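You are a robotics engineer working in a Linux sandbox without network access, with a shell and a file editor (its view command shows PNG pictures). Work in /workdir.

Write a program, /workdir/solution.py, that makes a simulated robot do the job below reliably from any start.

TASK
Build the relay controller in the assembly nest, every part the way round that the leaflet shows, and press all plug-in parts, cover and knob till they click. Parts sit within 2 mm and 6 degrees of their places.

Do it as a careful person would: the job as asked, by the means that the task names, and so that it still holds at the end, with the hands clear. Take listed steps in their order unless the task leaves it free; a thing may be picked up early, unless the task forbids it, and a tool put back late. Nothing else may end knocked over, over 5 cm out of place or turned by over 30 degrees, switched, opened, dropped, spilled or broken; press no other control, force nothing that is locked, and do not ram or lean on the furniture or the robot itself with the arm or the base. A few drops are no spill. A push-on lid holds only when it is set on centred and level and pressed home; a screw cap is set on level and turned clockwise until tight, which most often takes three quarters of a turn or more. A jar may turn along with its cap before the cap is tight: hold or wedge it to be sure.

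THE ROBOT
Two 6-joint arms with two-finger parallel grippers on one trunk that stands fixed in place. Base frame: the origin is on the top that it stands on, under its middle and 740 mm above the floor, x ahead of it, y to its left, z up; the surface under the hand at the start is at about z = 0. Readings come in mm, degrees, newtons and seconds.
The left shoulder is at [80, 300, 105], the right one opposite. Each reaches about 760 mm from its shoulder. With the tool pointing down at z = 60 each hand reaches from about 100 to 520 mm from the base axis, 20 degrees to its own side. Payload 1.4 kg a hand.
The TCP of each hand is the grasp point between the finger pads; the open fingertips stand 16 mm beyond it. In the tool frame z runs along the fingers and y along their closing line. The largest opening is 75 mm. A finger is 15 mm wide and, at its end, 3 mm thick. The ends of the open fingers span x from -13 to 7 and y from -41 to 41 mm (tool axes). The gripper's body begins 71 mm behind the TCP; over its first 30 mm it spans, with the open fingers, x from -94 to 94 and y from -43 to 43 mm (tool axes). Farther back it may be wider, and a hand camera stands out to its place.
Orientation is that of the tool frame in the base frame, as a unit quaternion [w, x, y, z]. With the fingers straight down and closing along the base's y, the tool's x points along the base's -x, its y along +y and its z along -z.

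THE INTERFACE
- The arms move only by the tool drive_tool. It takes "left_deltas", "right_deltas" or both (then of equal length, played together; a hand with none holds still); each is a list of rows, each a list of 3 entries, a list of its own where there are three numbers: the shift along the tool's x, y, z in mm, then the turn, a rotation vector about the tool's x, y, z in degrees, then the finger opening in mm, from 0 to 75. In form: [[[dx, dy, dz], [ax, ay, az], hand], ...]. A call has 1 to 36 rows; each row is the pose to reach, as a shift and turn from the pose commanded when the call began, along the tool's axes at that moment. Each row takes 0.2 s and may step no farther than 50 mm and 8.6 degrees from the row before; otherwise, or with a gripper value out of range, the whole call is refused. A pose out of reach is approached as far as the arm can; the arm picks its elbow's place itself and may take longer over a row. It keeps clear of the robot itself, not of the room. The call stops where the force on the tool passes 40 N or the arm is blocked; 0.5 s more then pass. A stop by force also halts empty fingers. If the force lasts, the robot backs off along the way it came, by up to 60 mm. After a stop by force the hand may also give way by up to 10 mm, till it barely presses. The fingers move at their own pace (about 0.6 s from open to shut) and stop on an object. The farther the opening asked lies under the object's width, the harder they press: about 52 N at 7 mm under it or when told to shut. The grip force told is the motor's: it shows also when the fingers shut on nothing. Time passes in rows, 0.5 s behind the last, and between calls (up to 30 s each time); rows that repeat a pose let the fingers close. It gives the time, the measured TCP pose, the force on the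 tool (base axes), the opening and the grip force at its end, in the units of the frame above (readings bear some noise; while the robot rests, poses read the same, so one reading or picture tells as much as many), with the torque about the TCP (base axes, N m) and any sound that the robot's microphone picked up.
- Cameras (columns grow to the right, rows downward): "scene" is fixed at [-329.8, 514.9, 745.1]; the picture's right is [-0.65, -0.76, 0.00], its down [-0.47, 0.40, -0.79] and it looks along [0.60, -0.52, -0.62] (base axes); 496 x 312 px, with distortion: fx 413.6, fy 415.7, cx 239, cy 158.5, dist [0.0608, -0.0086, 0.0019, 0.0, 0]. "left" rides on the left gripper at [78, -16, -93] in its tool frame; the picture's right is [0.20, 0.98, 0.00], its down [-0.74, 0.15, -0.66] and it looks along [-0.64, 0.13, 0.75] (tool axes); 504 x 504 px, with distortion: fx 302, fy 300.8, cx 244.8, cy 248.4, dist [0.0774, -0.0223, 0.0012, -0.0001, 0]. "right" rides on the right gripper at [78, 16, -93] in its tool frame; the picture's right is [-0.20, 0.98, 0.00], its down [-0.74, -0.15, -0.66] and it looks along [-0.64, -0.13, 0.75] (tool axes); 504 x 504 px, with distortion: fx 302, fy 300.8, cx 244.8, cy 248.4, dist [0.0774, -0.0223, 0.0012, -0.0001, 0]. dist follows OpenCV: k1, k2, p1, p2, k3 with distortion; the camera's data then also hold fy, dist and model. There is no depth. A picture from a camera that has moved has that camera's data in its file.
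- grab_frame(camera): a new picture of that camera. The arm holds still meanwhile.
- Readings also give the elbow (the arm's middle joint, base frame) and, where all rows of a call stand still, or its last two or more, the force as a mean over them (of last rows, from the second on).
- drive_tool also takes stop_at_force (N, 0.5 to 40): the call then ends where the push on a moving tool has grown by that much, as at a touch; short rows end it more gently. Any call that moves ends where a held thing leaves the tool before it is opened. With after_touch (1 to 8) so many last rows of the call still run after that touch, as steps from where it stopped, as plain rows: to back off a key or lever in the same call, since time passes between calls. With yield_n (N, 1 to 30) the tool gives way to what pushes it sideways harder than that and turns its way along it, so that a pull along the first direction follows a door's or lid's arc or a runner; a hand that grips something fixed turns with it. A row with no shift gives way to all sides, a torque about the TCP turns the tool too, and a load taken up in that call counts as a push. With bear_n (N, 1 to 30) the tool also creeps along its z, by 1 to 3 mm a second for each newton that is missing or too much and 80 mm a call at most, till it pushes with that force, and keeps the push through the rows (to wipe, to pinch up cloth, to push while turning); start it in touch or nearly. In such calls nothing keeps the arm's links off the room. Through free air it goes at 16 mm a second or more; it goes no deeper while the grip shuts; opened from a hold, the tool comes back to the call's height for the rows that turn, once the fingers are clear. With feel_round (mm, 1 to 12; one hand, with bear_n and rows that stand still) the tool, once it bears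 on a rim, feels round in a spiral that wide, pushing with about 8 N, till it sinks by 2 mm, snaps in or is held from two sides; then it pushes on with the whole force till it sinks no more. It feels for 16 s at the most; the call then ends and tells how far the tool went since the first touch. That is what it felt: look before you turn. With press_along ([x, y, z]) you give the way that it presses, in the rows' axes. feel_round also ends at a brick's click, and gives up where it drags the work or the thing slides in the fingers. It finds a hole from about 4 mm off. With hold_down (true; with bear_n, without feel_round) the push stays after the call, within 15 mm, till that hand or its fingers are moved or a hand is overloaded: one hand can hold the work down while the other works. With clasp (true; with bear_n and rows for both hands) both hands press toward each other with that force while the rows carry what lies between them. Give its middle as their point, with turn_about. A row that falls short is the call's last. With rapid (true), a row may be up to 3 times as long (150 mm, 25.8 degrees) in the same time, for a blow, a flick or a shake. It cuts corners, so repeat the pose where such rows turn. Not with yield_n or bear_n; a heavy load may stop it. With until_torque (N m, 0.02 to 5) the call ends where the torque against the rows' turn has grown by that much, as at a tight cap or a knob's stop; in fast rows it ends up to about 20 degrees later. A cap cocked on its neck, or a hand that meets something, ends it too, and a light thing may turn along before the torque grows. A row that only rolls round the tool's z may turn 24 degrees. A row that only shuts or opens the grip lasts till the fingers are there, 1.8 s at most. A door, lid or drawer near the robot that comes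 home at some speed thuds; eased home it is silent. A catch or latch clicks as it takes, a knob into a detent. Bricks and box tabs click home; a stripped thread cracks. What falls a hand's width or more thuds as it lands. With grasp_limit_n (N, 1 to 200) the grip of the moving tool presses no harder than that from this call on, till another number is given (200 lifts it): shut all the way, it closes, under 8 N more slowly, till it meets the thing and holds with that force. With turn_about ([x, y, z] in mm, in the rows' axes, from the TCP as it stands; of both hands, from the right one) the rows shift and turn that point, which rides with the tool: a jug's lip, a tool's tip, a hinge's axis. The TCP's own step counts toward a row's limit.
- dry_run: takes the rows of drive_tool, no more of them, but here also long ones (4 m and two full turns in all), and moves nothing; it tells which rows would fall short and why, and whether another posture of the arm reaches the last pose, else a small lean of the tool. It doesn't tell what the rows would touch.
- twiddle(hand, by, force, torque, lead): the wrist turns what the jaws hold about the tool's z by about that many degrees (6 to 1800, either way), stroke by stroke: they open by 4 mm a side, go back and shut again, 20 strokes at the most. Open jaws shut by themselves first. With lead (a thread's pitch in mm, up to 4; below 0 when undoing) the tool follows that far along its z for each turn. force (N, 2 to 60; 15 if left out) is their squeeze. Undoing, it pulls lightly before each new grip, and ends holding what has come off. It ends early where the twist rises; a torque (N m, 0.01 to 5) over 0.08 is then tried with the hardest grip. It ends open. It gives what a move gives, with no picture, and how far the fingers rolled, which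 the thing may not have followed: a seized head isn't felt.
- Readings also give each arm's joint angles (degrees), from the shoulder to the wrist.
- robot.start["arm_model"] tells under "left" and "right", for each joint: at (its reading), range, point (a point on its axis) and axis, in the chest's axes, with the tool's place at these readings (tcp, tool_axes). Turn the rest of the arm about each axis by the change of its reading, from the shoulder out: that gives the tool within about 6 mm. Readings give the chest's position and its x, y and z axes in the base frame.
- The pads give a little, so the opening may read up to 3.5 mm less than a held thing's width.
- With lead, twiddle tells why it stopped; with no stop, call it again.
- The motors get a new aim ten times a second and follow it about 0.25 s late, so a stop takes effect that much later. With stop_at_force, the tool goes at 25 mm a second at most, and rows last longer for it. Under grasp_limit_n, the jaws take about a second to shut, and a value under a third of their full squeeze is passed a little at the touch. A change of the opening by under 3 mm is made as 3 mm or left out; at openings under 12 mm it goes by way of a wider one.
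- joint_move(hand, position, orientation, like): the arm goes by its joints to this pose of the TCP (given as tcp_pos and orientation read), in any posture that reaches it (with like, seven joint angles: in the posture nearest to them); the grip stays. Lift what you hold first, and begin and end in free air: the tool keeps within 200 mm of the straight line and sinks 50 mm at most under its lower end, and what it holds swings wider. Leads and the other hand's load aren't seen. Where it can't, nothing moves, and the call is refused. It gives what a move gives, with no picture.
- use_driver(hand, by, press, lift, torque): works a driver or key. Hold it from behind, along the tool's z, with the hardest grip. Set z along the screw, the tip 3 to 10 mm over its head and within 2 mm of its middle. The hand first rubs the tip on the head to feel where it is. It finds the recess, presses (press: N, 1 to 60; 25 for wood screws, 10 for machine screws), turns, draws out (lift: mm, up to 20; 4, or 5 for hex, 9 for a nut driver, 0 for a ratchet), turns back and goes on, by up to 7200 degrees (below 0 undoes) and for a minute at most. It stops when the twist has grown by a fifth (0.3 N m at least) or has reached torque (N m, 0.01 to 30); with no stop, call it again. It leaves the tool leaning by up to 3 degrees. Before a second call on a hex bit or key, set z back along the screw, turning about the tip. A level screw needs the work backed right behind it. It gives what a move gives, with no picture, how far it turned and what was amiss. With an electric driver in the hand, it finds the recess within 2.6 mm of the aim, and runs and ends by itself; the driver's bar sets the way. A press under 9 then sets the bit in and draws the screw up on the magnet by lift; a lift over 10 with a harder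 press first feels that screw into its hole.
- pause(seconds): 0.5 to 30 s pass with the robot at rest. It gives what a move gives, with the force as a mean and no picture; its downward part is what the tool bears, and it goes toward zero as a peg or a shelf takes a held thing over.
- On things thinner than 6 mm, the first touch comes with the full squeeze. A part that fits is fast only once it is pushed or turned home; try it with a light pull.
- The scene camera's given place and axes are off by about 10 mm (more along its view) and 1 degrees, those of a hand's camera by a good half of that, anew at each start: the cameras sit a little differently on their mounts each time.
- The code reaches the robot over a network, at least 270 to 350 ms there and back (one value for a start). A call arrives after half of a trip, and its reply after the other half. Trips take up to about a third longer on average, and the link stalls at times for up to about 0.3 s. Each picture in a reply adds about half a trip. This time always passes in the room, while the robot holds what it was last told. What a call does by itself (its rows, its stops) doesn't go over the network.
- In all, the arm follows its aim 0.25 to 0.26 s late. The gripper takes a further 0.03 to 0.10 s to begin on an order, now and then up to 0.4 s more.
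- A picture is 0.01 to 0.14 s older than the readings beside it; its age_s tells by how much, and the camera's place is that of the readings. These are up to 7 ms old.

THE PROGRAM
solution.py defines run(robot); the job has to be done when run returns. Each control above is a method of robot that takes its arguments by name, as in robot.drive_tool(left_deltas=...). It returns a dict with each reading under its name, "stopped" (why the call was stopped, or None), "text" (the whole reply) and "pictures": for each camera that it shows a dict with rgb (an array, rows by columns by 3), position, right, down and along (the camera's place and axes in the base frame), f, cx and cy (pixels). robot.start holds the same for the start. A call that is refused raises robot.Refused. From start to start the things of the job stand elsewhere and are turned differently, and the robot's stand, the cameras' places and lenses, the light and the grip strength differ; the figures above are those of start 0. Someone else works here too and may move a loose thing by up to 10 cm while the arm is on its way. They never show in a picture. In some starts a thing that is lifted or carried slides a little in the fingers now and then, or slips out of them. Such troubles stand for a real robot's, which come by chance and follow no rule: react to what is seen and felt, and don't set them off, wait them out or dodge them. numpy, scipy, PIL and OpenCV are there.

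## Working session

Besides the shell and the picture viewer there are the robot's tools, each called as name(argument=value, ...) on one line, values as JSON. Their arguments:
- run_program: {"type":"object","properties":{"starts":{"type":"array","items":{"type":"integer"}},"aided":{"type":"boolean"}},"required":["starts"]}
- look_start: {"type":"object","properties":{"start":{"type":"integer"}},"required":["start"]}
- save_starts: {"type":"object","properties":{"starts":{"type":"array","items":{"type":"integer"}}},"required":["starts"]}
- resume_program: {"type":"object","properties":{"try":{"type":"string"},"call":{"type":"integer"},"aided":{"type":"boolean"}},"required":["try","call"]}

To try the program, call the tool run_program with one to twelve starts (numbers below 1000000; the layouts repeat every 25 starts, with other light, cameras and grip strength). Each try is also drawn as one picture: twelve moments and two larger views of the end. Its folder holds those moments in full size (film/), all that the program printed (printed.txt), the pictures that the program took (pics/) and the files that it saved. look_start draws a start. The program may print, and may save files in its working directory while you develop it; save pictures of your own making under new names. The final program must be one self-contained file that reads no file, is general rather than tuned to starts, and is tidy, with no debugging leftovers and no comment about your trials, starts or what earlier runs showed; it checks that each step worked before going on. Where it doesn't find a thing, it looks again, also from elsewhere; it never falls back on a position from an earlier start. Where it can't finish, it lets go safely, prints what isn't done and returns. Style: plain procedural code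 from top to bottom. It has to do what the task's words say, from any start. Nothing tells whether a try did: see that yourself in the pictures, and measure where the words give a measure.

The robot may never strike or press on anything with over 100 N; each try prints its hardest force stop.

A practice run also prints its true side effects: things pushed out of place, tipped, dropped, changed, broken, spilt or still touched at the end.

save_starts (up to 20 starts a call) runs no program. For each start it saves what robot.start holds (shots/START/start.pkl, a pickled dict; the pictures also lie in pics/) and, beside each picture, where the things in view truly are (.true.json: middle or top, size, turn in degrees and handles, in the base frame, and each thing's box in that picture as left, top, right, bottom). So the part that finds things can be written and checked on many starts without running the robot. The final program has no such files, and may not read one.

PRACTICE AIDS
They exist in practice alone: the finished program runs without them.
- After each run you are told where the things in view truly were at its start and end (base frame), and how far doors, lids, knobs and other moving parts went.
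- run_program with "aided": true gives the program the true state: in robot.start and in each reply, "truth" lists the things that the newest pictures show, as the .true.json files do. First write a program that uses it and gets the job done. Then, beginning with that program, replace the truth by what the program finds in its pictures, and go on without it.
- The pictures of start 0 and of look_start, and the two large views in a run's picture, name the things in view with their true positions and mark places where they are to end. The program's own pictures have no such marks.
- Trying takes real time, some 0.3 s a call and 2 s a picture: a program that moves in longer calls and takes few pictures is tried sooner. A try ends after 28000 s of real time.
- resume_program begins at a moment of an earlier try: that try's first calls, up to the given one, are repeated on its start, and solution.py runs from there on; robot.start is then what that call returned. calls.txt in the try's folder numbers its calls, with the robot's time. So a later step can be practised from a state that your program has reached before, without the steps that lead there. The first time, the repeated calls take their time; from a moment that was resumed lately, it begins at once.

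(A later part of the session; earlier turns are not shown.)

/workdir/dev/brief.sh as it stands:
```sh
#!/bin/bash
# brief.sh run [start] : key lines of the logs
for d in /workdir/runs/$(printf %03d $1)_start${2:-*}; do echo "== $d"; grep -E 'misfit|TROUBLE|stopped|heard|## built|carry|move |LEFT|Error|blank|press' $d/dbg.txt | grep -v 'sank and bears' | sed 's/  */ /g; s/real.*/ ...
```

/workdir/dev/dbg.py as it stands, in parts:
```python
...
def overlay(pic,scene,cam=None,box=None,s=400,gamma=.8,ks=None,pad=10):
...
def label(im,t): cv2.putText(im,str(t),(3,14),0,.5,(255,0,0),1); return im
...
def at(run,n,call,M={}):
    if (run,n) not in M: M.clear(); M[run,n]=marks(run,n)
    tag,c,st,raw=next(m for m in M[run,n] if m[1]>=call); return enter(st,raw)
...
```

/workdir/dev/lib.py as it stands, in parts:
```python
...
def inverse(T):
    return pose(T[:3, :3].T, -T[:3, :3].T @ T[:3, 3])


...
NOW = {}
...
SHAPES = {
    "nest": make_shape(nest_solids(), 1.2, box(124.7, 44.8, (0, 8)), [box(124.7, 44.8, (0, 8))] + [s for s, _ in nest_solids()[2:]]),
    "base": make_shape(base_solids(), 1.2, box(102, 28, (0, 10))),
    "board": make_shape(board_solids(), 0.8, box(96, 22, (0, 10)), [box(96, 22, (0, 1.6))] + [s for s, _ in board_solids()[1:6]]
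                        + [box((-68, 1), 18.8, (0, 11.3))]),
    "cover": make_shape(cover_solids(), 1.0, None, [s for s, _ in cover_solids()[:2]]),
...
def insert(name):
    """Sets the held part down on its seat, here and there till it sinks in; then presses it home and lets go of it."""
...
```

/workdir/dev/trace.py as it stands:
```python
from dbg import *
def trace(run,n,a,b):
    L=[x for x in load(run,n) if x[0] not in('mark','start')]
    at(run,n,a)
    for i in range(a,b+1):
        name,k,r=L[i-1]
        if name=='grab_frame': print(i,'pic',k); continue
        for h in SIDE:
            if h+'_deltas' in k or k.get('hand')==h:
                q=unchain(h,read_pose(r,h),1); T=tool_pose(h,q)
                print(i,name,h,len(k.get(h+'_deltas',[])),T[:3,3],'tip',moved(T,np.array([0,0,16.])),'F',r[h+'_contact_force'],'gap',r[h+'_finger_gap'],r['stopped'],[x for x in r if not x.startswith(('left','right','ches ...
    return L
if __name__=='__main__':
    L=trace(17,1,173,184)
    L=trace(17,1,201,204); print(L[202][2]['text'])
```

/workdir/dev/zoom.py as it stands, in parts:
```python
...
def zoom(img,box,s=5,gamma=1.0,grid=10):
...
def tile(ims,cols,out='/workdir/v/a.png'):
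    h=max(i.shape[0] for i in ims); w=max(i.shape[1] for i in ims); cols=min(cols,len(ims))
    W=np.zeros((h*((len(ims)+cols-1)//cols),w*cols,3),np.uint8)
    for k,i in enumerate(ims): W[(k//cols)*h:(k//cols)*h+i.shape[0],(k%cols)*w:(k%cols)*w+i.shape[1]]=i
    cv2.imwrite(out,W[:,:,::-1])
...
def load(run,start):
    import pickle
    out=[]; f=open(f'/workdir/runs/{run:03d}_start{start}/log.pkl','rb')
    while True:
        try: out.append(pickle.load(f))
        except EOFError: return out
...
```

```bash
cd /workdir; cat /tmp/plan.txt; for n in 1 6 15 20; do dev/brief.sh 18 $n; done | sed 's/misfit/m/' | cut -c1-90 | awk '{printf "%s |", $0} /built|LEFT|==/{print ""}'
```

```text
0 nest(300,-70) -90 teal relay(357,-190):move 0s; fuse(313,-173):NOGRASP 0s; display(401,-479):move 1s; green plug(175,-241):NOGRASP 0s
1 nest(300,130) -90 orange plug(491,-123):move 1s; green plug?
2 nest(374,162) -135 teal relay(379,148):NOGRASP 0s; second yellow relay(324,184):move 0s; fuse(95,-119):move 0s; display(344,-206):move 0s; cover(775,286):NOGRASP 0s; green plug(355,-36):move 0s
3 nest(374,162) -135 yellow relay(434,138):move 1s; teal relay(110,192):NOGRASP 0s; fuse(381,192):NOGRASP 0s; cover(772,282):NOGRASP 0s; knob(231,-240):move 1s; orange plug(179,222):move 0s; green plug(481,171):move 0s
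4 nest(374,162) -135 board(650,398):move 0s; yellow relay(475,68):move 0s; fuse?; green plug(258,72):NOGRASP 0s
5 nest(300,230) -90 teal relay(245,115):move 0s; fuse(303,275):NOGRASP 0s; orange plug(423,42):move 0s; green plug(397,278):move 0s
6 nest(300,-70) -90 base(171,75):move 1s; board(399,302):move 1s; yellow relay(539,-391):move 0s
7 nest(374,162) -135 fuse(431,90):move 0s; cover(768,303):move 0s; green plug(310,274):move 0s
8 nest(374,162) -135 yellow relay(388,162):NOGRASP 0s; teal relay(346,208):move 0s; fuse(53,-94):NOGRASP 0s; cover(799,255):NOGRASP 0s
Traceback (most recent call last):
  File "/workdir/dev/t_plan.py", line 25, in <module>
    setup(n); nest=NOW['things']['nest']['pose']; out=[]
    ~~~~~^^^
  File "/workdir/dev/t_plan.py", line 15, in setup
    record(name,T)
    ~~~~~~^^^^^^^^
  File "/workdir/dev/lib.py", line 1215, in record
    rest = max(RESTS[kind], key=lambda rest: rest[2, :3] @ T[2, :3])
               ~~~~~^^^^^^
KeyError: 'rework bin'
== /workdir/runs/018_start1 |
 24 42 carry base left cost 16 direct | 45 78 m [ 0. -0.3 0.8 -0.2 -0.1 0.1] | 47 82 m [ 0.4 -0.5 1. 0. -0.1 0.1] | 49 86 ## built base  |
 51 89 carry board left cost 4 direct | 69 117 m [ 0.2 -0. 0.4 0.2 -0.3 0.2] | 71 122 m [-0.6 -0.4 -0.3 0.5 -0. 0. ] | 73 126 ## built board  |
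 78 141 carry yellow relay right cost 21 handover | 108 202 m [-1.2 0.1 5.2 0.1 0.1 0.1] | 113 208 m [ 0.6 0.1 4.7 0.5 -0.1 0.1] | 114 212 heard snap | 115 212 m [ 0.5 -0.3 -0.1 -0.1 0.5 -0. ] | 117 216 ## built yellow relay  |
 126 245 carry teal relay right cost 34 handover | 158 300 m [ 1. -0.4 3.2 0.9 -0.1 0. ] | 160 305 m [ 2. 0.3 -0.5 1.2 0.2 0.3] | 168 318 heard snap | 169 320 ## built teal relay  |
 173 330 carry second yellow relay right cost 23 handover | 203 380 m [ 0.9 -0.8 4.9 0.2 -0.1 0.4] | 204 385 heard snap | 205 385 m [ 2. -0.4 -0.4 -0.1 -0.4 0.6] | 207 389 ## built second yellow relay  |
 211 395 carry fuse right cost 14 handover | 242 450 m [-1. -0.2 6.3 0.4 0.1 0.7] | 248 456 m [-0.5 0.1 6.3 -0. 0.4 -0.3] | 256 464 m [ 0.2 0.4 6.4 0.5 -0.1 0.1] | 257 469 heard snap | 258 469 m [-0.3 0.1 2. 0.7 0.2 0.1] | 260 472 ## built fuse  |
 265 486 carry display right cost 8 direct | 280 512 m [-0.3 -0.3 10.1 0.4 0.2 -0.2] | 287 520 m [-1.5 -0.4 9.9 0.5 0.7 0.1] | 292 527 m [-0.6 -0.4 9.8 0.1 0.8 0. ] | 293 531 stopped: stopped in row 11 (right hand): the arm was blocked | 294 531 m [ 1. -0.5 10.6 1.7 -0.6 0.1] | 305 545 m [ 2.4 1.2 4.2 0.6 -0. -0.2] | 306 549 heard snap | 306 549 stopped: stopped in row 10 (right hand): the force on the tool passed its limit a | 307 549 m [ 1.6 -0.1 3.6 1.3 -0.5 0. ] | 309 554 ## built display  |
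 311 556 carry cover left cost 17 direct | 324 578 TROUBLE the nest isn't where it was | 326 581 move cover left None [337.9 415.86 0. ] | 333 592 carry cover left cost 11 direct | 346 610 TROUBLE the nest isn't where it was | 348 614 move cover left None [303.81 392.91 0. ] | 355 626 carry cover left cost 11 direct | 367 644 TROUBLE the board isn't where it was | 369 647 move cover left None [322.97 427.72 0. ] | 376 658 carry cover left cost 38 direct | 389 677 TROUBLE the board isn't where it was | 389 677 LEFT cover |
 391 680 move cover left None [345.83 370.33 0. ] | 400 700 carry knob right cost 15 direct | 434 748 m [ 1.2 1.8 7.5 -0.3 0.7 -0.4] | 445 760 m [-0.7 -0.8 0.2 -0.6 -0.1 0.2] | 446 763 heard snap | 446 763 stopped: stopped in row 11 (right hand): the force on the tool passed its limit a | 447 763 m [-0. -1. -1.9 -0.7 0.5 -0.2] | 449 766 ## built knob  |
 453 775 move orange plug right 19.921902231612577 [429.75 82.58 6.4 ] | 475 808 carry orange plug left cost 21 handover | 522 883 m [-1.3 0.4 -0.2 0.7 -0.4 -0.1] | 523 888 heard snap | 524 888 m [-1. 0.3 -0.9 0.1 0.1 0. ] | 526 891 ## built orange plug  |
 530 900 carry green plug right cost 21 handover | 563 960 TROUBLE the fingers missed the green plug | 565 962 move green plug right None [ 327.63 -288.97 6.45] | 575 986 carry green plug right cost 27 handover | 607 1046 TROUBLE the fingers missed the green plug | 609 1048 move green plug right None [431.22 4.85 6.45] | 619 1069 carry green plug right cost 34 handover | 634 1091 TROUBLE the fingers missed the green plug | 638 1098 carry green plug right cost 44 handover | 651 1118 TROUBLE the fingers missed the green plug | 651 1118 LEFT green plug |
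== /workdir/runs/018_start6 |
 26 44 move knob right 25.12498697320276 [427.03 -1.72 0. ] | 43 72 move base left 21.124459807504778 [182.84 208.41 0. ] | 55 97 stopped: stopped in row 1 (left hand): the held thing left the tool | 61 106 carry base right cost 26 direct | 81 139 m [ 0.2 -0.3 0.4 0.4 -0.2 -0. ] | 83 143 m [ 0.2 -0.5 0.7 0.1 -0.4 -0.1] | 85 147 ## built base  |
 87 149 board blank 0.36 | 89 154 board blank 0.31 | 97 165 move board left 4.413345921112427 [336.94 306.02 0. ] | 112 186 carry board left cost 22 direct | 134 223 m [ 0.4 0.4 0.2 0. -0.6 -0. ] | 136 228 m [ 0.4 1.9 0.1 -0. -0.1 0.2] | 138 231 ## built board  |
 142 239 carry yellow relay right cost 23 handover | 174 288 m [ 1.3 1. 4.5 -0.2 -0.5 0.1] | 175 293 heard snap | 176 293 m [ 1. 0.7 -0.3 -0.3 -0.1 0.6] | 178 296 ## built yellow relay  |
 182 304 carry teal relay right cost 23 handover | 216 356 m [0.6 0.3 3.7 0.1 0. 0. ] | 218 360 m [ 1.2 0.6 -1.5 -0.1 0.3 0. ] | 226 374 heard snap | 227 376 ## built teal relay  |
 231 388 carry second yellow relay right cost 23 handover | 263 444 m [-0.1 -0.8 3.3 0.3 0.3 -0.1] | 265 448 m [ 0.2 -1.7 3.5 0.2 0.4 -0.7] | 270 453 m [ 1.9 -2.8 4.3 0.2 -0.1 -0.6] | 272 458 m [ 0.5 -1.4 3.8 -0.1 0.1 -0.3] | 277 463 m [ 2. 0. 4.2 0. 0. -0.2] | 279 467 m [ 2.2 -0.2 4.6 0. -0.2 -0.2] | 288 476 m [-0.7 -0.7 4. 0.2 -0.3 -0.2] | 290 481 m [-0.7 -0.2 3.6 0.3 -0. -0.3] | 299 490 m [ 1.3 0.5 2.4 0.2 -0.4 -0.1] | 301 495 m [ 1. 0.5 0.1 0.2 -0.2 -0.3] | 309 509 heard snap | 310 510 ## built second yellow relay  |
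 315 525 carry fuse right cost 14 handover | 350 581 m [ 2.8 -0.7 6.6 0.6 -0.4 -0.1] | 357 588 m [ 1.4 0.3 5.6 0.1 -0.4 -0.2] | 364 596 m [ 0.6 0.3 6. 0.5 -0.2 0. ] | 365 600 heard snap | 366 600 m [-0. 0.3 1.2 0.2 -0.2 0.1] | 368 603 ## built fuse  |
 372 611 carry display right cost 19 direct | 395 652 m [-1.5 1.8 10.6 0.3 0.4 -0.3] | 402 660 m [-1.7 1.5 10. 0.6 0.4 -0.4] | 409 668 m [ 0.9 -0.8 4.4 0. -0. 0.3] | 410 673 heard snap | 411 673 m [ 1.2 -0.4 3.4 -0.6 -0.5 -0.1] | 413 677 ## built display  |
 415 682 carry cover left cost 6 direct | 426 704 TROUBLE the nest isn't where it was | 428 707 move cover left None [318.09 175.15 0. ] | 435 719 carry cover left cost 14 direct | 445 735 TROUBLE the nest isn't where it was | 447 737 move cover left None [333.85 244.51 0. ] | 448 744 stopped: stopped in row 26 (left hand): the held thing left the tool | 449 745 TROUBLE the left arm was stopped on its way: stopped in row 26 (left hand): the h | 450 746 TROUBLE the cover slipped out of the fingers | 450 746 LEFT cover |
 454 758 carry knob right cost 17 direct | 474 792 m [-1.7 -0.6 1.1 1. -0. 0.1] | 475 797 heard snap | 476 797 m [-0.2 -1.4 -3.1 0.2 -0.6 0.3] | 478 800 ## built knob  |
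 484 814 carry orange plug right cost 23 handover | 513 870 TROUBLE the nest isn't where it was | 515 873 move orange plug left None [331.61 133.04 0. ] | 524 892 carry orange plug left cost 69 handover | 558 955 m [-0.6 -0.5 10. 0.2 0.3 0.5] | 564 962 m [ 8.5 -1.2 -4.6 -2.7 -6.4 0.1] | 566 968 m [ 5.8 -2.5 3.8 -2.5 -13.3 0.5] | 572 976 m [ 8.3 -0.8 -4. -1.5 2. 0.5] | 574 981 m [ 6.3 -0.5 -15.7 0.7 6.9 0. ] | 579 988 m [ 12.9 -0.8 -5.6 -1. -17.1 0.4] | 581 994 m [ 12.6 -1.4 -8.3 -2.1 -17.5 0.2] | 587 1002 m [11.5 -1.3 -8.4 -1.8 -6.3 -0.1] | 589 1008 m [11.5 -1.6 -9.3 -0.9 -6.5 0.2] | 594 1016 m [-0.4 0.6 -8.6 0.3 2.1 0.6] | 596 1021 TROUBLE the orange plug doesn't sit between the fingers as it should | 598 1024 TROUBLE the orange plug can't be moved | 600 1026 TROUBLE the orange plug can't be moved | 600 1026 LEFT orange plug |
 602 1028 TROUBLE the orange plug can't be moved | 604 1030 TROUBLE the orange plug can't be moved | 606 1033 TROUBLE the orange plug can't be moved | 608 1035 TROUBLE the orange plug can't be moved | 608 1035 LEFT green plug |
== /workdir/runs/018_start15 |
 24 42 carry base left cost 5 direct | 41 66 m [ 2.1 -0.3 4.5 0.3 -1.5 -0.2] | 52 78 m [ 1.7 -0.2 4.7 0. -1.5 0. ] | 57 83 m [ 1.5 0.3 3.9 0.4 -1.6 0. ] | 59 87 m [ 1. 0.6 4.5 0.2 -1.6 0.1] | 70 98 m [ 0.1 -0.3 4.4 0.2 -1.5 -0.2] | 75 104 m [ 0.9 0.8 4.2 -0.1 -1.7 0.3] | 82 111 m [ 1.3 -0.8 4.4 0.2 -1.6 -0.2] | 84 115 m [ 0.6 -1. 4.3 0.6 -1.7 -0.1] | 90 121 m [ 2.2 -0. 6. -0. -1.1 -0.2] | 98 129 m [ 0. -0.3 4.1 0.2 -1.6 -0. ] | 107 138 m [ 1.7 -0.8 4.3 0.4 -1.6 -0.1] | 109 143 m [ 1.2 -0.6 4.1 0.6 -1.6 -0.2] | 118 152 m [ 0.6 -0. 4.3 -0.4 -1.6 -0.2] | 120 155 TROUBLE the base doesn't go in | 122 157 move base left None [308.09 324.86 0. ] | 132 178 carry base left cost 6 direct | 150 206 m [-0.3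 -0.1 0.6 0. 0.3 -0. ] | 152 210 m [ 0. -0.5 1.4 0.4 0.2 -0. ] | 154 213 ## built base  |
 156 216 carry board left cost 18 direct | 176 246 m [-0. -0. 3.2 0.2 -0.4 -0.2] | 178 251 m [-0.1 -1. 0.4 -0.2 0.3 -0.2] | 180 255 ## built board  |
 move = plan_move(thing, ways or ways_to_take(thing, thing["pose"])[:12], seat_of(name), S |IndexError: list index out of range |== /workdir/runs/018_start20 |
 26 45 move knob right 0.03932926992102104 [411.32 1.07 0. ] | 47 83 carry base right cost 41 direct | 70 117 m [-0.5 1.2 1.3 -0. 0. 0. ] | 72 122 m [-1. 1.4 1.5 -0. -0.1 -0. ] | 74 126 ## built base  |
 76 128 carry board left cost 4 direct | 98 164 m [-0.6 -0.3 0.3 0.4 0.1 0.1] | 100 169 m [-0.3 -0.3 0.4 0.8 0.1 0.1] | 102 172 ## built board  |
 move = plan_move(thing, ways or ways_to_take(thing, thing["pose"])[:12], seat_of(name), S |IndexError: list index out of range |
```

```bash
cd /workdir; for n in 11 22; do dev/brief.sh 18 $n | head -75; done | sed 's/misfit/m/' | cut -c1-90 | awk '{printf "%s |", $0} /built|LEFT|==/{print ""}'
```

```text
== /workdir/runs/018_start11 |
 26 44 carry base right cost 4 direct | 42 67 m [ 2. 0.8 1.4 0.2 0.2 -0.1] | 44 72 m [-2.8 0.3 0.2 0.7 -0.7 -0.1] | 46 75 ## built base  |
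 48 78 carry board left cost 10 direct | 71 114 m [ 1.2 1.3 8.9 -0.3 -0.3 0.1] | 78 120 m [-0.1 0.1 0.8 -0.7 -0.5 -0. ] | 80 126 m [-0. 0.9 0.1 -0.6 -0.2 -0.2] | 82 129 ## built board  |
 87 142 carry yellow relay right cost 11 handover | 115 183 m [ 1.3 0.4 5.8 0.4 -0.5 0. ] | 122 191 m [ 0.3 0.3 5.3 0.5 -0. -0. ] | 127 196 m [ 2.4 0.9 6. 0. -0.3 0.1] | 129 200 m [ 2.4 1.1 6.4 -0.1 -0.9 0.1] | 134 205 m [-0.2 -0.1 4.9 0.3 -0.1 -0.1] | 140 211 m [ 0.8 0.7 5.3 0.5 -0.2 -0.1] | 147 219 m [ 1.2 0.1 6.1 0.5 -0.3 0.2] | 149 223 m [ 1.2 0.3 6. 0.7 -1.1 0.2] | 154 228 m [ 1.7 1.5 5.9 0.1 -0.3 0.1] | 159 233 m [ 1.1 0.4 5.1 1.1 -0.2 0.3] | 168 243 m [ 2.3 -1.8 5.7 0.1 -0.3 -0. ] | 170 247 m [ 2.1 -1.5 6.2 0.1 -0.7 -0. ] | 176 253 m [ 0.2 0.4 4.7 -0.6 0.1 -0.3] | 177 258 heard snap | 178 258 m [ 3. 0.3 -2.3 -0.7 -0.6 -0.2] | 180 261 ## built yellow relay  |
 184 270 carry teal relay right cost 12 handover | 214 318 m [ 0. 0.5 5. -0. 0.1 0. ] | 225 330 m [-0.5 1.3 5.9 -0.1 -0.6 0.7] | 236 341 m [ 1.6 0.7 6. 0.6 -0.2 0.2] | 238 346 m [ 2.1 0.7 5.6 0.5 -0.8 0.7] | 247 355 m [-0.3 0.4 5.2 0.6 -0.4 0.3] | 258 366 m [ 1.7 1.2 5.5 0.4 -0.7 0.1] | 269 378 m [ 0.8 0. 5.9 -0.2 -0.6 -0.3] | 271 382 m [ 1.9 -0.9 7.8 0.1 -0.7 -0.5] | 279 390 m [ 1.4 0.7 6. -0.3 -0.1 -0.2] | 287 398 m [-0.9 1.6 5.6 0.9 -0.5 0.4] | 293 404 m [ 1.6 -1.4 6.2 0.2 -0.2 0.1] | 295 409 m [ 1.9 -1. 6.3 0.3 -0.8 0.3] | 302 416 m [ 0.2 0.6 5.3 0.8 -0.5 -0.2] | 304 419 TROUBLE the teal relay doesn't go in | 306 421 move teal relay left None [327.11 125.5 0. ] | 315 436 carry teal relay left cost 5 direct | 332 460 m [ 1.4 0.7 1.9 0.1 -0.4 -0.1] | 334 464 m [ 2.6 -1. -0.1 0.3 0.2 -0.5] | 353 494 TROUBLE the board isn't where it was | 355 496 teal relay blank 0.27 | 411 620 teal relay blank 0.10 | 413 626 teal relay blank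 0.41 | 443 686 TROUBLE the teal relay can't be found | 451 706 teal relay blank 0.33 | 453 710 teal relay blank 0.40 | 455 713 teal relay blank 0.38 | 457 716 teal relay blank 0.42 | 463 728 teal relay blank 0.22 | 470 746 teal relay blank 0.35 | 480 768 teal relay blank 0.41 | 483 778 teal relay blank 0.34 | 502 813 teal relay blank 0.40 | 506 824 teal relay blank 0.25 | 511 840 teal relay blank 0.30 | 511 840 TROUBLE the teal relay can't be found | 511 840 LEFT teal relay |
 515 850 carry second yellow relay right cost 23 handover | 541 892 TROUBLE the board isn't where it was | 543 894 move second yellow relay left None [329.27 124.58 0. ] | 552 912 carry second yellow relay left cost 2 direct | 558 922 TROUBLE the fingers missed the second yellow relay | 562 928 carry second yellow relay left cost 4 direct | 568 940 TROUBLE the fingers missed the second yellow relay | 572 946 carry second yellow relay left cost 0 direct | 582 963 TROUBLE the board isn't where it was | 582 963 LEFT second yellow relay |
 584 966 move second yellow relay left None [324.29 144.01 0. ] |== /workdir/runs/018_start22 |
 24 41 carry base right cost 9 direct | 42 69 m [ 0.4 -0.4 0.5 0.1 -0.4 0.1] | 44 74 m [ 0.8 -0.2 0.9 -0.2 -0.3 0.1] | 46 78 ## built base  |
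 48 83 carry board left cost 11 direct | 67 115 m [ 1.3 2.3 7.6 -1. -0.3 0.2] | 78 127 m [-1.1 0.4 2. -0.3 -0.4 0.2] | 80 132 m [ 0.3 0.7 0. -0.4 -0. -0.2] | 82 135 ## built board  |
 86 145 carry yellow relay right cost 23 handover | 115 191 m [ 0.9 0.7 5.2 -0.1 -0.1 0.2] | 120 196 m [ 0.9 0.6 5.1 0.4 -0.3 0.4] | 125 202 m [ 2.2 0.2 5.6 0.2 -0.2 0.1] | 126 205 stopped: stopped in row 11 (left hand): the force on the tool passed its limit at | 127 205 m [ 3.5 0.7 6.5 0.2 -2.5 1.2] | 138 216 m [-2.9 -1.5 5.6 -0.1 0.7 -0.2] | 148 227 m [-0.7 0.4 5.2 0.4 0.4 -0.3] | 159 239 m [ 0.1 -1. 5.9 0.3 0.1 -0.5] | 160 242 stopped: stopped in row 10 (left hand): the force on the tool passed its limit at | 161 242 m [ 4. -1.5 6.6 0. -1.6 -0. ] | 172 254 m [-0.1 0.9 4.9 0.7 0.8 -0. ] | 183 265 m [-2.8 -2.1 5.7 0.1 0.7 -0.3] | 194 278 m [-1.4 -2. 5.6 0.5 0.7 -0.1] | 195 281 stopped: stopped in row 10 (left hand): the force on the tool passed its limit at | 196 281 m [ 1.1 1.4 7.8 0.4 -1.7 0.8] | 207 292 m [-3.1 -0.8 5.5 0.2 1. -0.2] | 209 295 TROUBLE the yellow relay doesn't go in | 211 297 move yellow relay left None [333.37 142.18 0. ] | 220 317 carry yellow relay left cost 5 direct | 257 364 m [-2.2 -1.9 4. 0.2 0. -0.1] | 258 367 stopped: stopped in row 12 (left hand): the force on the tool passed its limit at | 259 367 m [-4.2 -1.4 6.6 0.7 0.6 -0.5] | 270 379 m [ 1.4 -0.6 3.8 -0.2 -0.5 0.3] | 272 384 m [ 0.1 1.3 3.8 0.3 -0.7 0.5] | 283 396 m [ 1.3 0.2 4.1 -0.3 -0.3 0.1] | 284 400 stopped: stopped in row 12 (left hand): the arm was blocked | 285 400 m [-2.5 -0.1 6.8 0.3 0.7 0. ] | 296 412 m [-0. 0.6 3.1 -0.2 -0.8 -0. ] | 298 416 m [ 0.7 -0.5 3.5 0.3 -0.7 -0.2] | 309 428 m [ 1.4 0.3 4.2 0.3 -0.4 0.1] | 311 433 m [ 1.1 0.8 4.1 0.3 -0.3 -0. ] | 322 445 m [ 0.9 0.3 4. 0.1 -0.2 -0.2] | 324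 449 m [ 0.3 1. 3.6 0.4 -0.6 -0.1] | 335 462 m [ 3.1 -2.3 4.5 0.1 -1.1 -0.4] | 336 465 stopped: stopped in row 11 (left hand): the force on the tool passed its limit at | 337 465 m [-1.4 -2.5 6.1 0.2 0.6 -0.7] | 348 477 m [-1.5 -2.8 4.3 0.1 -0.7 0.3] | 350 482 m [-1.2 -3.2 4.3 0.5 -0.5 -0.4] | 361 494 m [ 3.7 -2.2 4. -0.1 -0.5 -0. ] | 363 498 m [ 3.3 -2.1 4. 0.7 -0.5 -0.3] | 374 511 m [-0.7 0.3 3.4 0.4 0. 0.5] | 376 515 m [-0.5 0.3 3.3 1. -0.1 0.2] | 378 518 TROUBLE the yellow relay doesn't go in | 380 520 move yellow relay left None [333.23 143.04 0. ] | 389 537 carry yellow relay left cost 7 direct | 419 579 m [ 0.8 -0.9 7.5 0.1 -0.2 0.3] | 424 584 m [ 0.7 -0.9 7.6 -0.1 -0.2 0.2] | 430 590 m [ 0.8 -1.2 7.6 -0.5 -0.1 0.1] | 431 594 stopped: stopped in row 10 (left hand): the force on the tool passed its limit at | 432 594 m [-4.5 -1.7 10.6 0.5 1.5 -0. ] | 438 600 m [-1.2 -0.5 7.8 0.1 0.4 -0.3] | 449 612 m [ 0. -1.4 7.4 0.7 -0.6 0.1] | 454 616 m [ 0.4 -1.6 7.5 0.1 -0.2 -0. ] | 455 620 stopped: stopped in row 10 (left hand): the force on the tool passed its limit at | 456 620 m [-5. -1.4 10.3 0.4 1.4 -0.2] | 467 631 m [-0.2 -0.6 7.9 0. 0.1 -0.2] | 478 643 m [-0.2 -0.5 8.1 0.1 -0.7 -0.2] | 489 654 m [ 1.5 -2.1 8.3 0.2 -0.6 -0.1] | 490 658 stopped: stopped in row 10 (left hand): the force on the tool passed its limit at | 491 658 m [-3.7 -2.3 10. 0.6 0.9 -0. ] | 502 669 m [-0.7 -1. 7.6 0. -0.3 -0. ] | 504 672 TROUBLE the yellow relay doesn't go in | 506 674 move yellow relay left None [318.42 133.84 0. ] | 515 689 carry yellow relay left cost 13 direct |
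```

```bash
cd /workdir; sed -n '/ 311 /,/ 326 /p' runs/018_start1/dbg.txt | cut -c1-100; cd dev; cat >> dbg.py <<'P'
def calls(run,n): return [x for x in load(run,n) if x[0] not in('mark','start')]
def pic(L,i): return label(L[i-1][2]['pictures'][L[i-1][1]['camera']]['rgb'].copy(),i)
def last_pic(L,i):
    while L[i-1][0]!='grab_frame': i-=1
    return pic(L,i)
def asm(T=None):
    nest=NOW['things']['nest']['pose']; T=nest if T is None else T
    return [(SHAPES[t['kind']],T@inverse(nest)@t['pose']) for t in NOW['things'].values() if t['built'] or t['name']=='nest']
def held(): return [(SHAPES[t['kind']],t['pose']) for t in NOW['held'].values()]
P
cat > /tmp/a.py <<'P'
from dbg import *
ims=[]
for n,c in [(1,324),(1,367),(6,426)]:
    P=at(18,n,c); ims.append(overlay(P[-1],asm()+held(),box=(0,0,504,504),s=600))
for n,c in [(1,563),(1,634)]:
    P=at(18,n,c); ims.append(overlay(P[-1],held(),box=(100,100,400,400),s=600))
P=at(18,15,52); ims.append(overlay(P[0],asm(),box=(0,0,504,504),s=600))
tile(ims,3)
P
python - < /tmp/a.py
```

```text
 165   311    anchor q 0.72 [-0.23  1.25  0.06]
 165   311    anchor q 0.68 [-0.58  1.41  0.39]
 166   313    settled 0 [-0.67 -1.08 -0.38]
 168   318       heard snap
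 169   320 ## built teal relay real 443 cpu 23
 171   323    second yellow relay 1 left q 0.81 lead 24 [443.3  24.3   4.6] [ 1.   -0.02 -0.01]
 173   330    second yellow relay 2 left q 0.82 lead 140 [444.4  25.8   5.1] [ 1.   -0.   -0.01]
 173   330 carry second yellow relay right cost 23 handover
 173   330 ## plan second yellow relay real 453 cpu 24
 176   339    hover q 0.85 [ 0.4  0.6  4.7 -0.1 -0.  -0.3]
 177   341    settled 0 [-0.71 -0.89 -0.54]
 180   345    closed [-0.5 -0.5 -1.3  0.  -0.2 -0. ] 27.8 29.0
 182   346    held q 0.84 [-1.3 -0.2 -0.9 -0.  -0.3 -0.1]
 184   351    held q 0.84 [ 0.1 -0.  -0.3  0.1  0.9 -0. ]
 186   356    hover q 0.81 [-1.1 -0.7  2.9 -0.3  0.3  0. ]
 188   359    settled 1 [ 0.5  -0.51  1.41]
 191   363    closed [ 0.2  1.1 -0.1 -0.2 -0.   0. ] 28.1 29.0
 194   366    held q 0.74 [-1.9  0.2  1.3  0.1  0.1 -0.3]
 194   366 ## held second yellow relay real 490 cpu 25
 197   374    held q 0.83 [ 1.1 -0.2 -1.3  0.4  0.3 -0.3]
 197   374    anchor q 0.73 [-1.63  1.38 -0.4 ]
 197   374    anchor q 0.68 [-1.58  1.51 -0.51]
 198   376    settled 0 [-0.21 -1.48  0.4 ]
 199   376    held q 0.80 [ 0.1 -0.  -0.2  0.1  0.1 -0.1]
 199   376    anchor q 0.76 [-1.25  1.32 -0.05]
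 199   376    anchor q 0.68 [-1.27  1.49 -0.07]
 201   379    settled 1 [ 0.33 -0.43  0.08]
 201   379 ## lined second yellow relay real 511 cpu 26
 203   380    held q 0.82 [-0.5  0.   0.6 -0.1  0.3  0.1]
 203   380    anchor q 0.68 [ 0.09  1.04 -0.78]
 203   380    anchor q 0.68 [-0.58  1.34 -0.76]
 203   380    misfit [ 0.9 -0.8  4.9  0.2 -0.1  0.4]
 204   385       heard snap
 205   385    held q 0.82 [-0.6  0.   0.5  0.   0.2 -0.1]
 205   385    anchor q 0.67 [ 0.07  0.95 -0.69]
 205   385    anchor q 0.69 [-0.78  1.1  -0.54]
 205   385    misfit [ 2.  -0.4 -0.4 -0.1 -0.4  0.6]
 207   389 ## built second yellow relay real 534 cpu 26
 209   391    fuse 1 right q 0.81 lead 53 [ 325.3 -271.7    4.4] [-1.    0.01  0.  ]
 211   395    fuse 2 right q 0.82 lead 110 [ 324.8 -272.3    6.1] [-1.    0.01 -0.01]
 211   395 carry fuse right cost 14 handover
 211   395 ## plan fuse real 541 cpu 27
 213   400    hover q 0.85 [-1.  -1.   2.7  0.4 -0.4  0.7]
 214   402    settled 0 [ 0.21 -0.37 -0.43]
 217   406    closed [ 0.3 -0.1 -0.1 -0.  -0.  -0. ] 30.7 32.0
 219   407    held q 0.79 [-0.1 -0.  -0.7  0.  -0.4  0.4]
 221   412    held q 0.84 [-0.1 -0.  -0.   0.1  0.3  0.1]
 223   419    hover q 0.81 [ 4.2 -2.1  3.3  0.1 -1.3 -0.1]
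 225   422    settled 1 [0.2  0.18 1.24]
 228   426    closed [ 0.6 -0.2 -1.1 -0.   0.3  0.1] 31.0 32.0
 231   429    held q 0.84 [-0.1  0.1 -0.5  0.   0.1 -0. ]
 231   429 ## held fuse real 577 cpu 27
 234   441    held q 0.83 [ 1.7 -0.4 -2.4 -0.   0.6  0.3]
 234   441    anchor q 0.62 [-1.14  1.05 -0.23]
 234   441    anchor q 0.59 [-1.13  1.3  -0.42]
 235   443    settled 0 [1.69 0.3  0.86]
 236   443    held q 0.82 [-0.3 -0.   0.3 -0.   0.   0. ]
 236   443    anchor q 0.64 [-1.82  1.35 -0.3 ]
 236   443    anchor q 0.65 [-1.82  1.58 -0.49]
 240   448    settled 3 [ 0.25 -0.72  0.28]
 240   448 ## lined fuse real 614 cpu 28
 242   450    held q 0.74 [ 0.2  0.3 -0.2 -0.   0.1 -0.1]
 242   450    anchor q 0.63 [-1.08  1.58 -0.54]
 242   450    anchor q 0.62 [-1.05  1.5  -0.69]
 242   450    misfit [-1.  -0.2  6.3  0.4  0.1  0.7]
 244   451    held q 0.76 [-0.4 -0.1  0.4  0.1  0.  -0. ]
 244   451    anchor q 0.62 [-2.04  1.37 -0.01]
 244   451    anchor q 0.64 [-1.98  1.27 -0.09]
 246   454    settled 1 [-0.42 -0.59 -0.79]
 246   454 ## lined fuse real 634 cpu 29
 248   456    held q 0.75 [ 0.2  0.3 -0.2 -0.1  0.1  0. ]
 248   456    anchor q 0.61 [-1.02  1.39 -0.36]
 248   456    anchor q 0.62 [-1.    1.71 -0.69]
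 248   456    misfit [-0.5  0.1  6.3 -0.   0.4 -0.3]
 250   458    held q 0.79 [-0.4 -0.2  0.4  0.1 -0.  -0. ]
 250   458    anchor q 0.62 [-1.6   1.03 -0.04]
 250   458    anchor q 0.61 [-1.57  1.23 -0.31]
 254   463    settled 3 [-0.28 -0.68  0.2 ]
 254   463 ## lined fuse real 658 cpu 29
 256   464    held q 0.77 [ 0.3  0.3 -0.3 -0.   0.1 -0. ]
 256   464    anchor q 0.62 [-0.75  1.31 -0.66]
 256   464    anchor q 0.61 [-0.69  1.26 -0.88]
 256   464    misfit [ 0.2  0.4  6.4  0.5 -0.1  0.1]
 257   469       heard snap
 258   469    held q 0.78 [ 0.3  0.  -0.2  0.1 -0.  -0.2]
 258   469    anchor q 0.62 [-1.17  1.43 -0.44]
 258   469    anchor q 0.62 [-1.13  1.35 -0.64]
 258   469    misfit [-0.3  0.1  2.   0.7  0.2  0.1]
 260   472 ## built fuse real 683 cpu 29
 262   476    display 1 left q 0.74 lead 834 [ 472.  -193.7   -1.8] [ 0.01 -0.01  1.  ]
 265   486    display 2 right q 0.74 lead 1514 [ 472.7 -191.3   -0.7] [-0.   -0.02  1.  ]
 265   486 carry display right cost 8 direct
 265   486 ## plan display real 697 cpu 31
 267   492    hover q 0.77 [-3.1 -2.1  1.1 -0.4 -0.1 -0.9]
 268   494    settled 0 [ 0.22  0.68 -0.87]
 271   498    closed [-0.4 -0.1 -0.8  0.3 -0.  -0. ] 42.9 44
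 273   500    held q 0.65 [ 0.3 -0.2 -2.9 -2.   0.2  0.3]
 273   500 ## held display real 710 cpu 31
 275   505    held q 0.63 [ 0.2  0.  -0.2 -0.4  0.1 -0.2]
 275   505    anchor q 0.63 [-0.15  1.04 -1.59]
 275   505    anchor q 0.59 [-1.99  2.37 -1.78]
 276   507    settled 0 [0.46 0.53 0.04]
 277   507    held q 0.63 [ 0.   0.1 -0.2 -0.2 -0.1  0.1]
 277   507    anchor q 0.64 [-0.1   1.65 -1.71]
 277   507    anchor q 0.54 [-1.96  3.01 -2.01]
 278   510    settled 0 [ 0.3  -0.15  0.36]
 278   510 ## lined display real 724 cpu 33
 280   512    held q 0.60 [ 0.2  0.  -0.2 -0.   0.2  0.2]
 280   512    anchor q 0.61 [-0.04  1.28 -2.14]
 280   512    anchor q 0.62 [-1.94  2.66 -2.45]
 280   512    misfit [-0.3 -0.3 10.1  0.4  0.2 -0.2]
 282   514    held q 0.61 [-0.1 -0.1  0.1  0.1  0.1  0.1]
 282   514    anchor q 0.64 [-0.22  0.94 -1.73]
 282   514    anchor q 0.61 [-2.13  2.32 -2.02]
 285   518    settled 2 [ 0.18  0.08 -0.48]
 285   518 ## lined display real 744 cpu 34
 287   520    held q 0.61 [-0.  -0.1  0.   0.1  0.   0.1]
 287   520    anchor q 0.60 [ 0.16  1.48 -2.02]
 287   520    anchor q 0.63 [-1.71  2.92 -2.31]
 287   520    misfit [-1.5 -0.4  9.9  0.5  0.7  0.1]
 289   522    held q 0.62 [-0.1 -0.   0.1 -0.   0.   0. ]
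 289   522    anchor q 0.62 [-0.07  1.6  -1.58]
 289   522    anchor q 0.63 [-1.94  2.94 -1.84]
 290   525    settled 0 [ 0.06 -0.39 -1.52]
 290   525 ## lined display real 760 cpu 35
 292   527    held q 0.63 [-0.1 -0.   0.1 -0.   0.   0.1]
 292   527    anchor q 0.62 [ 0.05  1.32 -2.15]
 292   527    anchor q 0.62 [-1.77  2.76 -2.38]
 292   527    misfit [-0.6 -0.4  9.8  0.1  0.8  0. ]
 293   531       stopped: stopped in row 11 (right hand): the arm was blocked; the commanded pose is
 294   531    held q 0.64 [ 0.2 -0.  -0.5  0.5  0.8 -0. ]
 294   531    anchor q 0.62 [-0.17  0.73 -2.07]
 294   531    anchor q 0.62 [-2.07  2.15 -2.34]
 294   531    misfit [ 1.  -0.5 10.6  1.7 -0.6  0.1]
 296   533    held q 0.63 [-0.  -0.1  0.1  0.3  0.  -0.1]
 296   533    anchor q 0.72 [-0.27  0.31 -1.98]
 296   533    anchor q 0.62 [-1.08  0.49 -2.04]
 303   544    settled 6 [ 0.29 -0.13  1.07]
 303   544 ## lined display real 825 cpu 37
 305   545    held q 0.63 [ 0.1  0.1 -0.1 -0.   0.  -0. ]
 305   545    anchor q 0.67 [ 0.06  0.87 -2.14]
 305   545    anchor q 0.56 [-1.83  0.81 -2.26]
 305   545    misfit [ 2.4  1.2  4.2  0.6 -0.  -0.2]
 306   549       heard snap
 306   549       stopped: stopped in row 10 (right hand): the force on the tool passed its limit at 
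 307   549    held q 0.64 [-0.1 -0.   0.1 -0.   0.1 -0.1]
 307   549    anchor q 0.66 [ 0.14  0.71 -2.25]
 307   549    anchor q 0.60 [-1.17  1.63 -2.38]
 307   549    misfit [ 1.6 -0.1  3.6  1.3 -0.5  0. ]
 309   554 ## built display real 852 cpu 39
 311   556    cover 1 left q 0.89 lead 3982 [193.3 371.9   0.8] [ 0.01 -0.01  1.  ]
 311   556 carry cover left cost 17 direct
 311   556 ## plan cover real 859 cpu 39
 313   559    hover q 0.88 [ 1.4  2.9  1.3  0.   0.3 -0.4]
 315   562    settled 1 [-1.05  0.15  0.18]
 319   567    closed [-0.9 -2.  -0.5 -0.1 -0.   0. ] 55.7 56
 321   569    held q 0.84 [ 0.6  0.1  0.2 -0.3 -0.1  0.5]
 321   569 ## held cover real 874 cpu 39
 324   578    held q 0.83 [ 0.   0.  -0.  -0.1  0.1 -0.1]
 324   578    anchor q 0.00 [ 0. -0.  0.]
 324   578 TROUBLE the nest isn't where it was
 324   578 ## trouble cover real 889 cpu 40
 326   581 move cover left None [337.9  415.86   0.  ]
```

View /workdir/v/a.png

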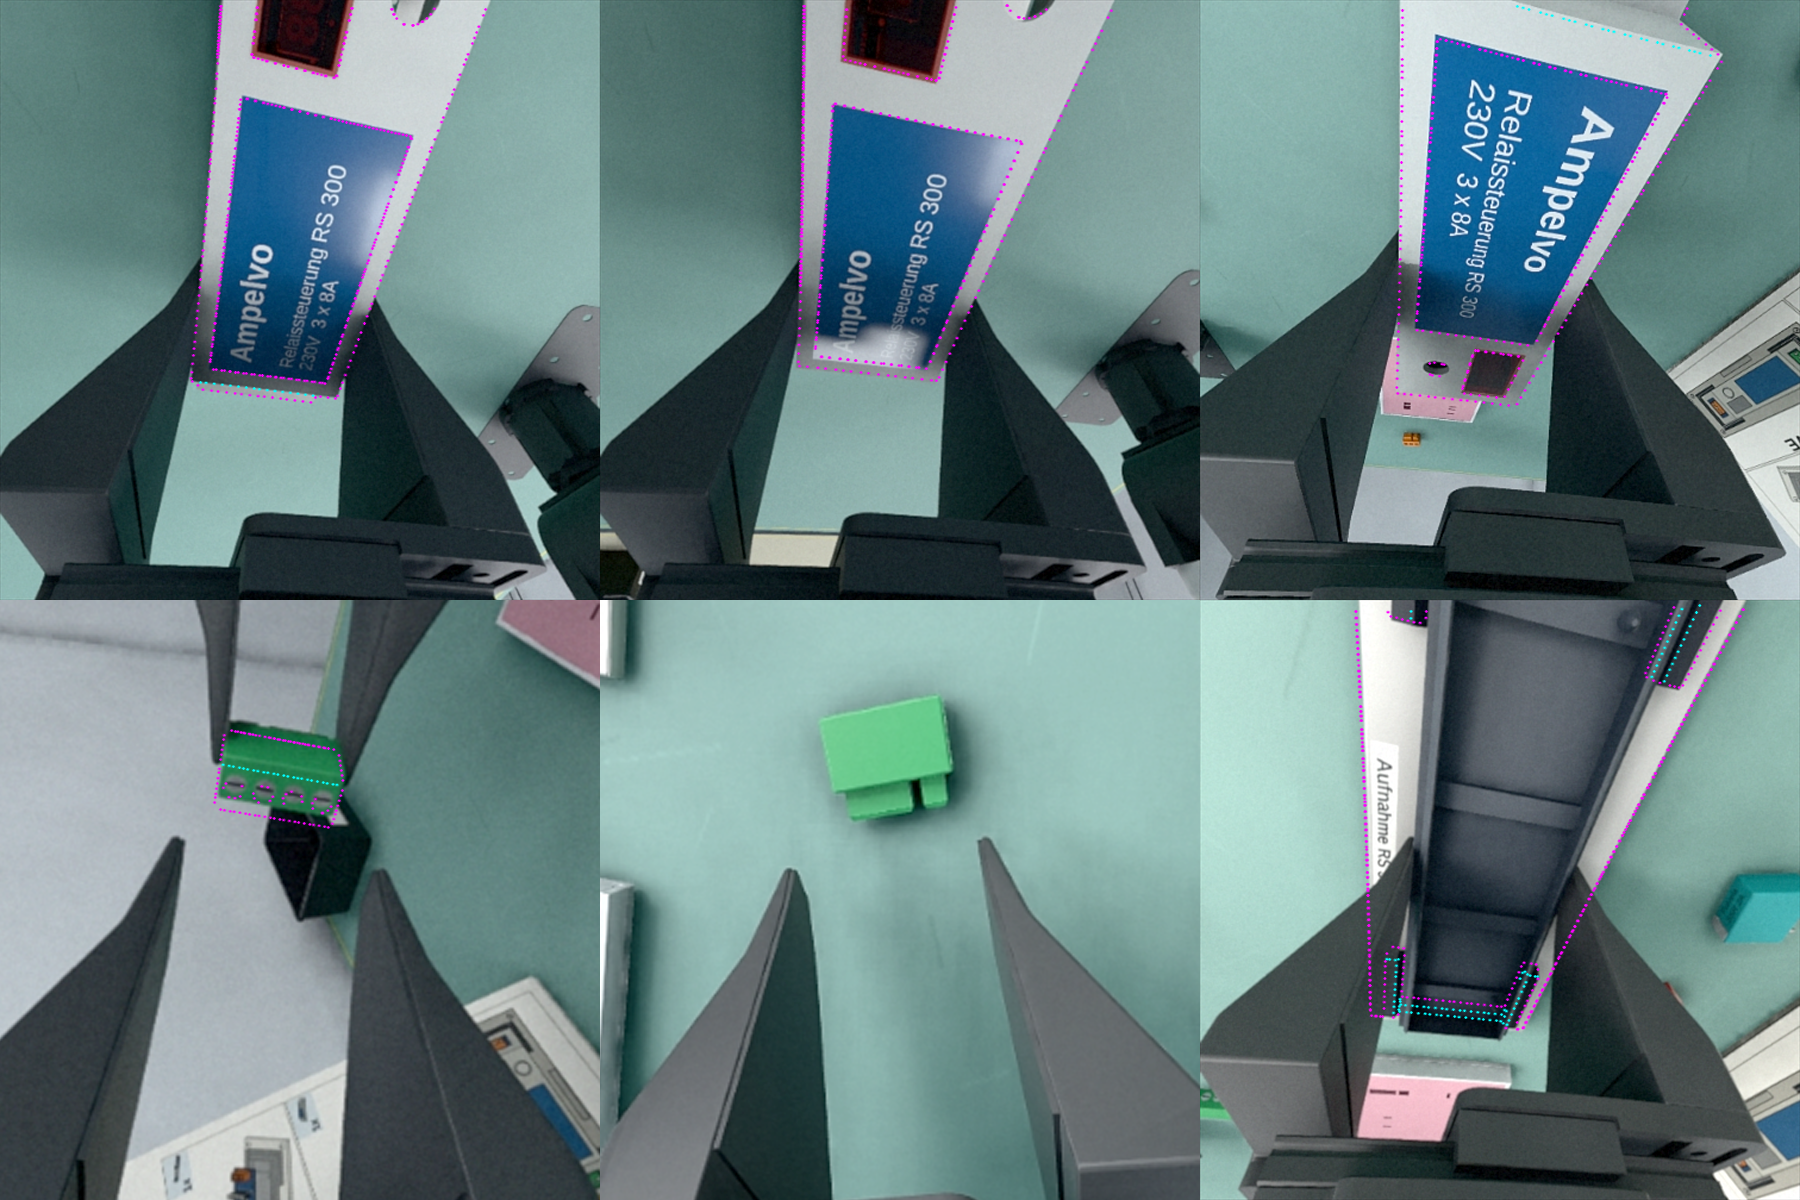

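```bash
cd /workdir; awk '$1>=108 && $1<=150' runs/018_start22/dbg.txt | sed 's/  */ /g' | cut -c1-80 | paste -sd'|' ; cd dev; cat > /tmp/a.py <<'P'
from dbg import *
ims=[]
L=calls(18,22)
for c in [115,148,270,296,419]:
    ims.append(label(zoom(last_pic(L,c),(150,120,350,320),3,.6,0),c))
L=calls(18,11)
for c in [122,225,332]:
    ims.append(label(zoom(last_pic(L,c),(150,120,350,320),3,.6,0),c))
tile(ims,4)
P
python - < /tmp/a.py; python - <<'P'
import sys; sys.path.insert(0,'/workdir/dev')
from trace import *
P
cd /workdir/dev; mv trace.py trc.py; python -c "
from trc import *
trace(18,22,138,148)"
```

```text
 110 186 held q 0.82 [ 0.7 -0.1 -0.8 -0.3 0. -0.3]| 110 186 anchor q 0.67 [0.41 2.23 1.56]| 110 186 anchor q 0.67 [0.2 2.11 1.97]| 111 188 settled 0 [ 2.16 -1. 0.67]| 112 188 held q 0.82 [ 0.2 -0.1 -0.2 -0.1 0. -0.2]| 112 188 anchor q 0.67 [0.38 2.44 1.58]| 112 188 anchor q 0.69 [0.16 2.27 2. ]| 113 189 settled 0 [ 0.36 0.06 -0.66]| 113 189 ## lined yellow relay real 283 cpu 17| 115 191 held q 0.81 [ 0.1 -0. -0.1 -0. 0. -0.1]| 115 191 anchor q 0.61 [0.5 2.32 1.15]| 115 191 anchor q 0.58 [0.29 2.09 1.59]| 115 191 misfit [ 0.9 0.7 5.2 -0.1 -0.1 0.2]| 117 193 held q 0.80 [-0.1 0. 0. -0. -0. -0.1]| 117 193 anchor q 0.63 [0.41 2.62 1.72]| 117 193 anchor q 0.63 [0.31 2.42 2.15]| 118 195 settled 0 [0.02 0.62 0.74]| 118 195 ## lined yellow relay real 295 cpu 18| 120 196 held q 0.82 [ 0.1 -0. -0. 0. 0.1 -0.1]| 120 196 anchor q 0.64 [0.64 1.98 1.28]| 120 196 anchor q 0.62 [0.7 1.78 1.66]| 120 196 misfit [ 0.9 0.6 5.1 0.4 -0.3 0.4]| 122 198 held q 0.79 [-0. -0. -0. -0. -0. -0.]| 122 198 anchor q 0.61 [1.36 1.57 1.64]| 122 198 anchor q 0.61 [1.17 1.35 1.95]| 123 200 settled 0 [0.76 0.2 0.54]| 123 200 ## lined yellow relay real 306 cpu 18| 125 202 held q 0.82 [-0. 0. 0.1 -0.1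 0.1 0. ]| 125 202 anchor q 0.62 [0.76 1.97 1.11]| 125 202 anchor q 0.60 [0.58 1.75 1.49]| 125 202 misfit [ 2.2 0.2 5.6 0.2 -0.2 0.1]| 126 205 stopped: stopped in row 11 (left hand): the force on the tool passed it| 127 205 held q 0.82 [-0. -0. -0.3 0.2 -0.1 -0.3]| 127 205 anchor q 0.64 [1.96 1.6 1.08]| 127 205 anchor q 0.66 [1.48 1.62 1.45]| 127 205 misfit [ 3.5 0.7 6.5 0.2 -2.5 1.2]| 129 207 held q 0.80 [ 0.1 0. -0. 0.1 -0. -0. ]| 129 207 anchor q 0.66 [0.8 1.39 1.43]| 129 207 anchor q 0.67 [1.56 1.4 1.83]| 136 215 settled 6 [ 1.27 -3.69 2.05]| 136 215 ## lined yellow relay real 340 cpu 18| 138 216 held q 0.81 [-0. 0. 0. 0. -0.1 -0.1]| 138 216 anchor q 0.60 [1.07 1.57 0.52]| 138 216 anchor q 0.63 [1.16 0.85 0.84]| 138 216 misfit [-2.9 -1.5 5.6 -0.1 0.7 -0.2]| 140 218 held q 0.83 [ 0. -0. -0.1 0.1 -0.1 0. ]| 140 218 anchor q 0.62 [0.91 1.76 1.16]| 140 218 anchor q 0.61 [0.19 1.04 1.53]| 146 225 settled 5 [0.22 0.36 1.76]| 146 225 ## lined yellow relay real 362 cpu 19| 148 227 held q 0.80 [-0. -0. 0.1 0.1 0. 0. ]| 148 227 anchor q 0.68 [-0.02 2.64 1.17]| 148 227 anchor q 0.62 [0.3 2.6 1.43]| 148 227 misfit [-0.7 0.4 5.2 0.4 0.4 -0.3]| 150 229 held q 0.85 [ 0.1 -0. -0. -0.1 -0. 0.1]| 150 229 anchor q 0.66 [0.62 1.8 1.23]| 150 229 anchor q 0.61 [0.35 1.5 1.53]
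138 pic {'camera': 'left'}
139 drive_tool left 2 [299.39  -3.78  58.27] tip [299.34 -10.03  43.54] F [-0.9, 2.0, 0.2] gap 28.1 None ['stops so far']
140 pic {'camera': 'left'}
141 drive_tool left 1 [301.31  -4.1   58.  ] tip [301.19 -10.31  43.25] F [-2.4, 2.0, 1.2] gap 28.1 None ['stops so far']
142 drive_tool left 1 [300.91  -5.09  57.79] tip [300.79 -11.3   43.04] F [-1.6, 2.6, 1.7] gap 28.1 None ['stops so far']
143 drive_tool left 1 [304.07  -6.37  58.61] tip [304.09 -12.69  43.91] F [-0.3, 0.0, 0.1] gap 28.1 None ['stops so far']
144 drive_tool left 1 [303.08  -6.97  58.6 ] tip [303.08 -13.27  43.89] F [1.6, -0.3, 0.3] gap 28.1 None ['stops so far']
145 drive_tool left 1 [303.99  -6.39  58.72] tip [303.95 -12.63  43.98] F [-3.5, 3.0, -0.8] gap 28.1 None ['stops so far']
146 drive_tool left 1 [302.37  -7.88  59.28] tip [302.42 -14.06  44.52] F [0.8, 0.3, 0.8] gap 28.1 None ['stops so far']
147 drive_tool left 3 [303.47  -6.14  57.1 ] tip [303.59 -12.61  42.47] F [0.1, -0.3, 7.7] gap 28.1 None ['stops so far']
148 pic {'camera': 'left'}
```

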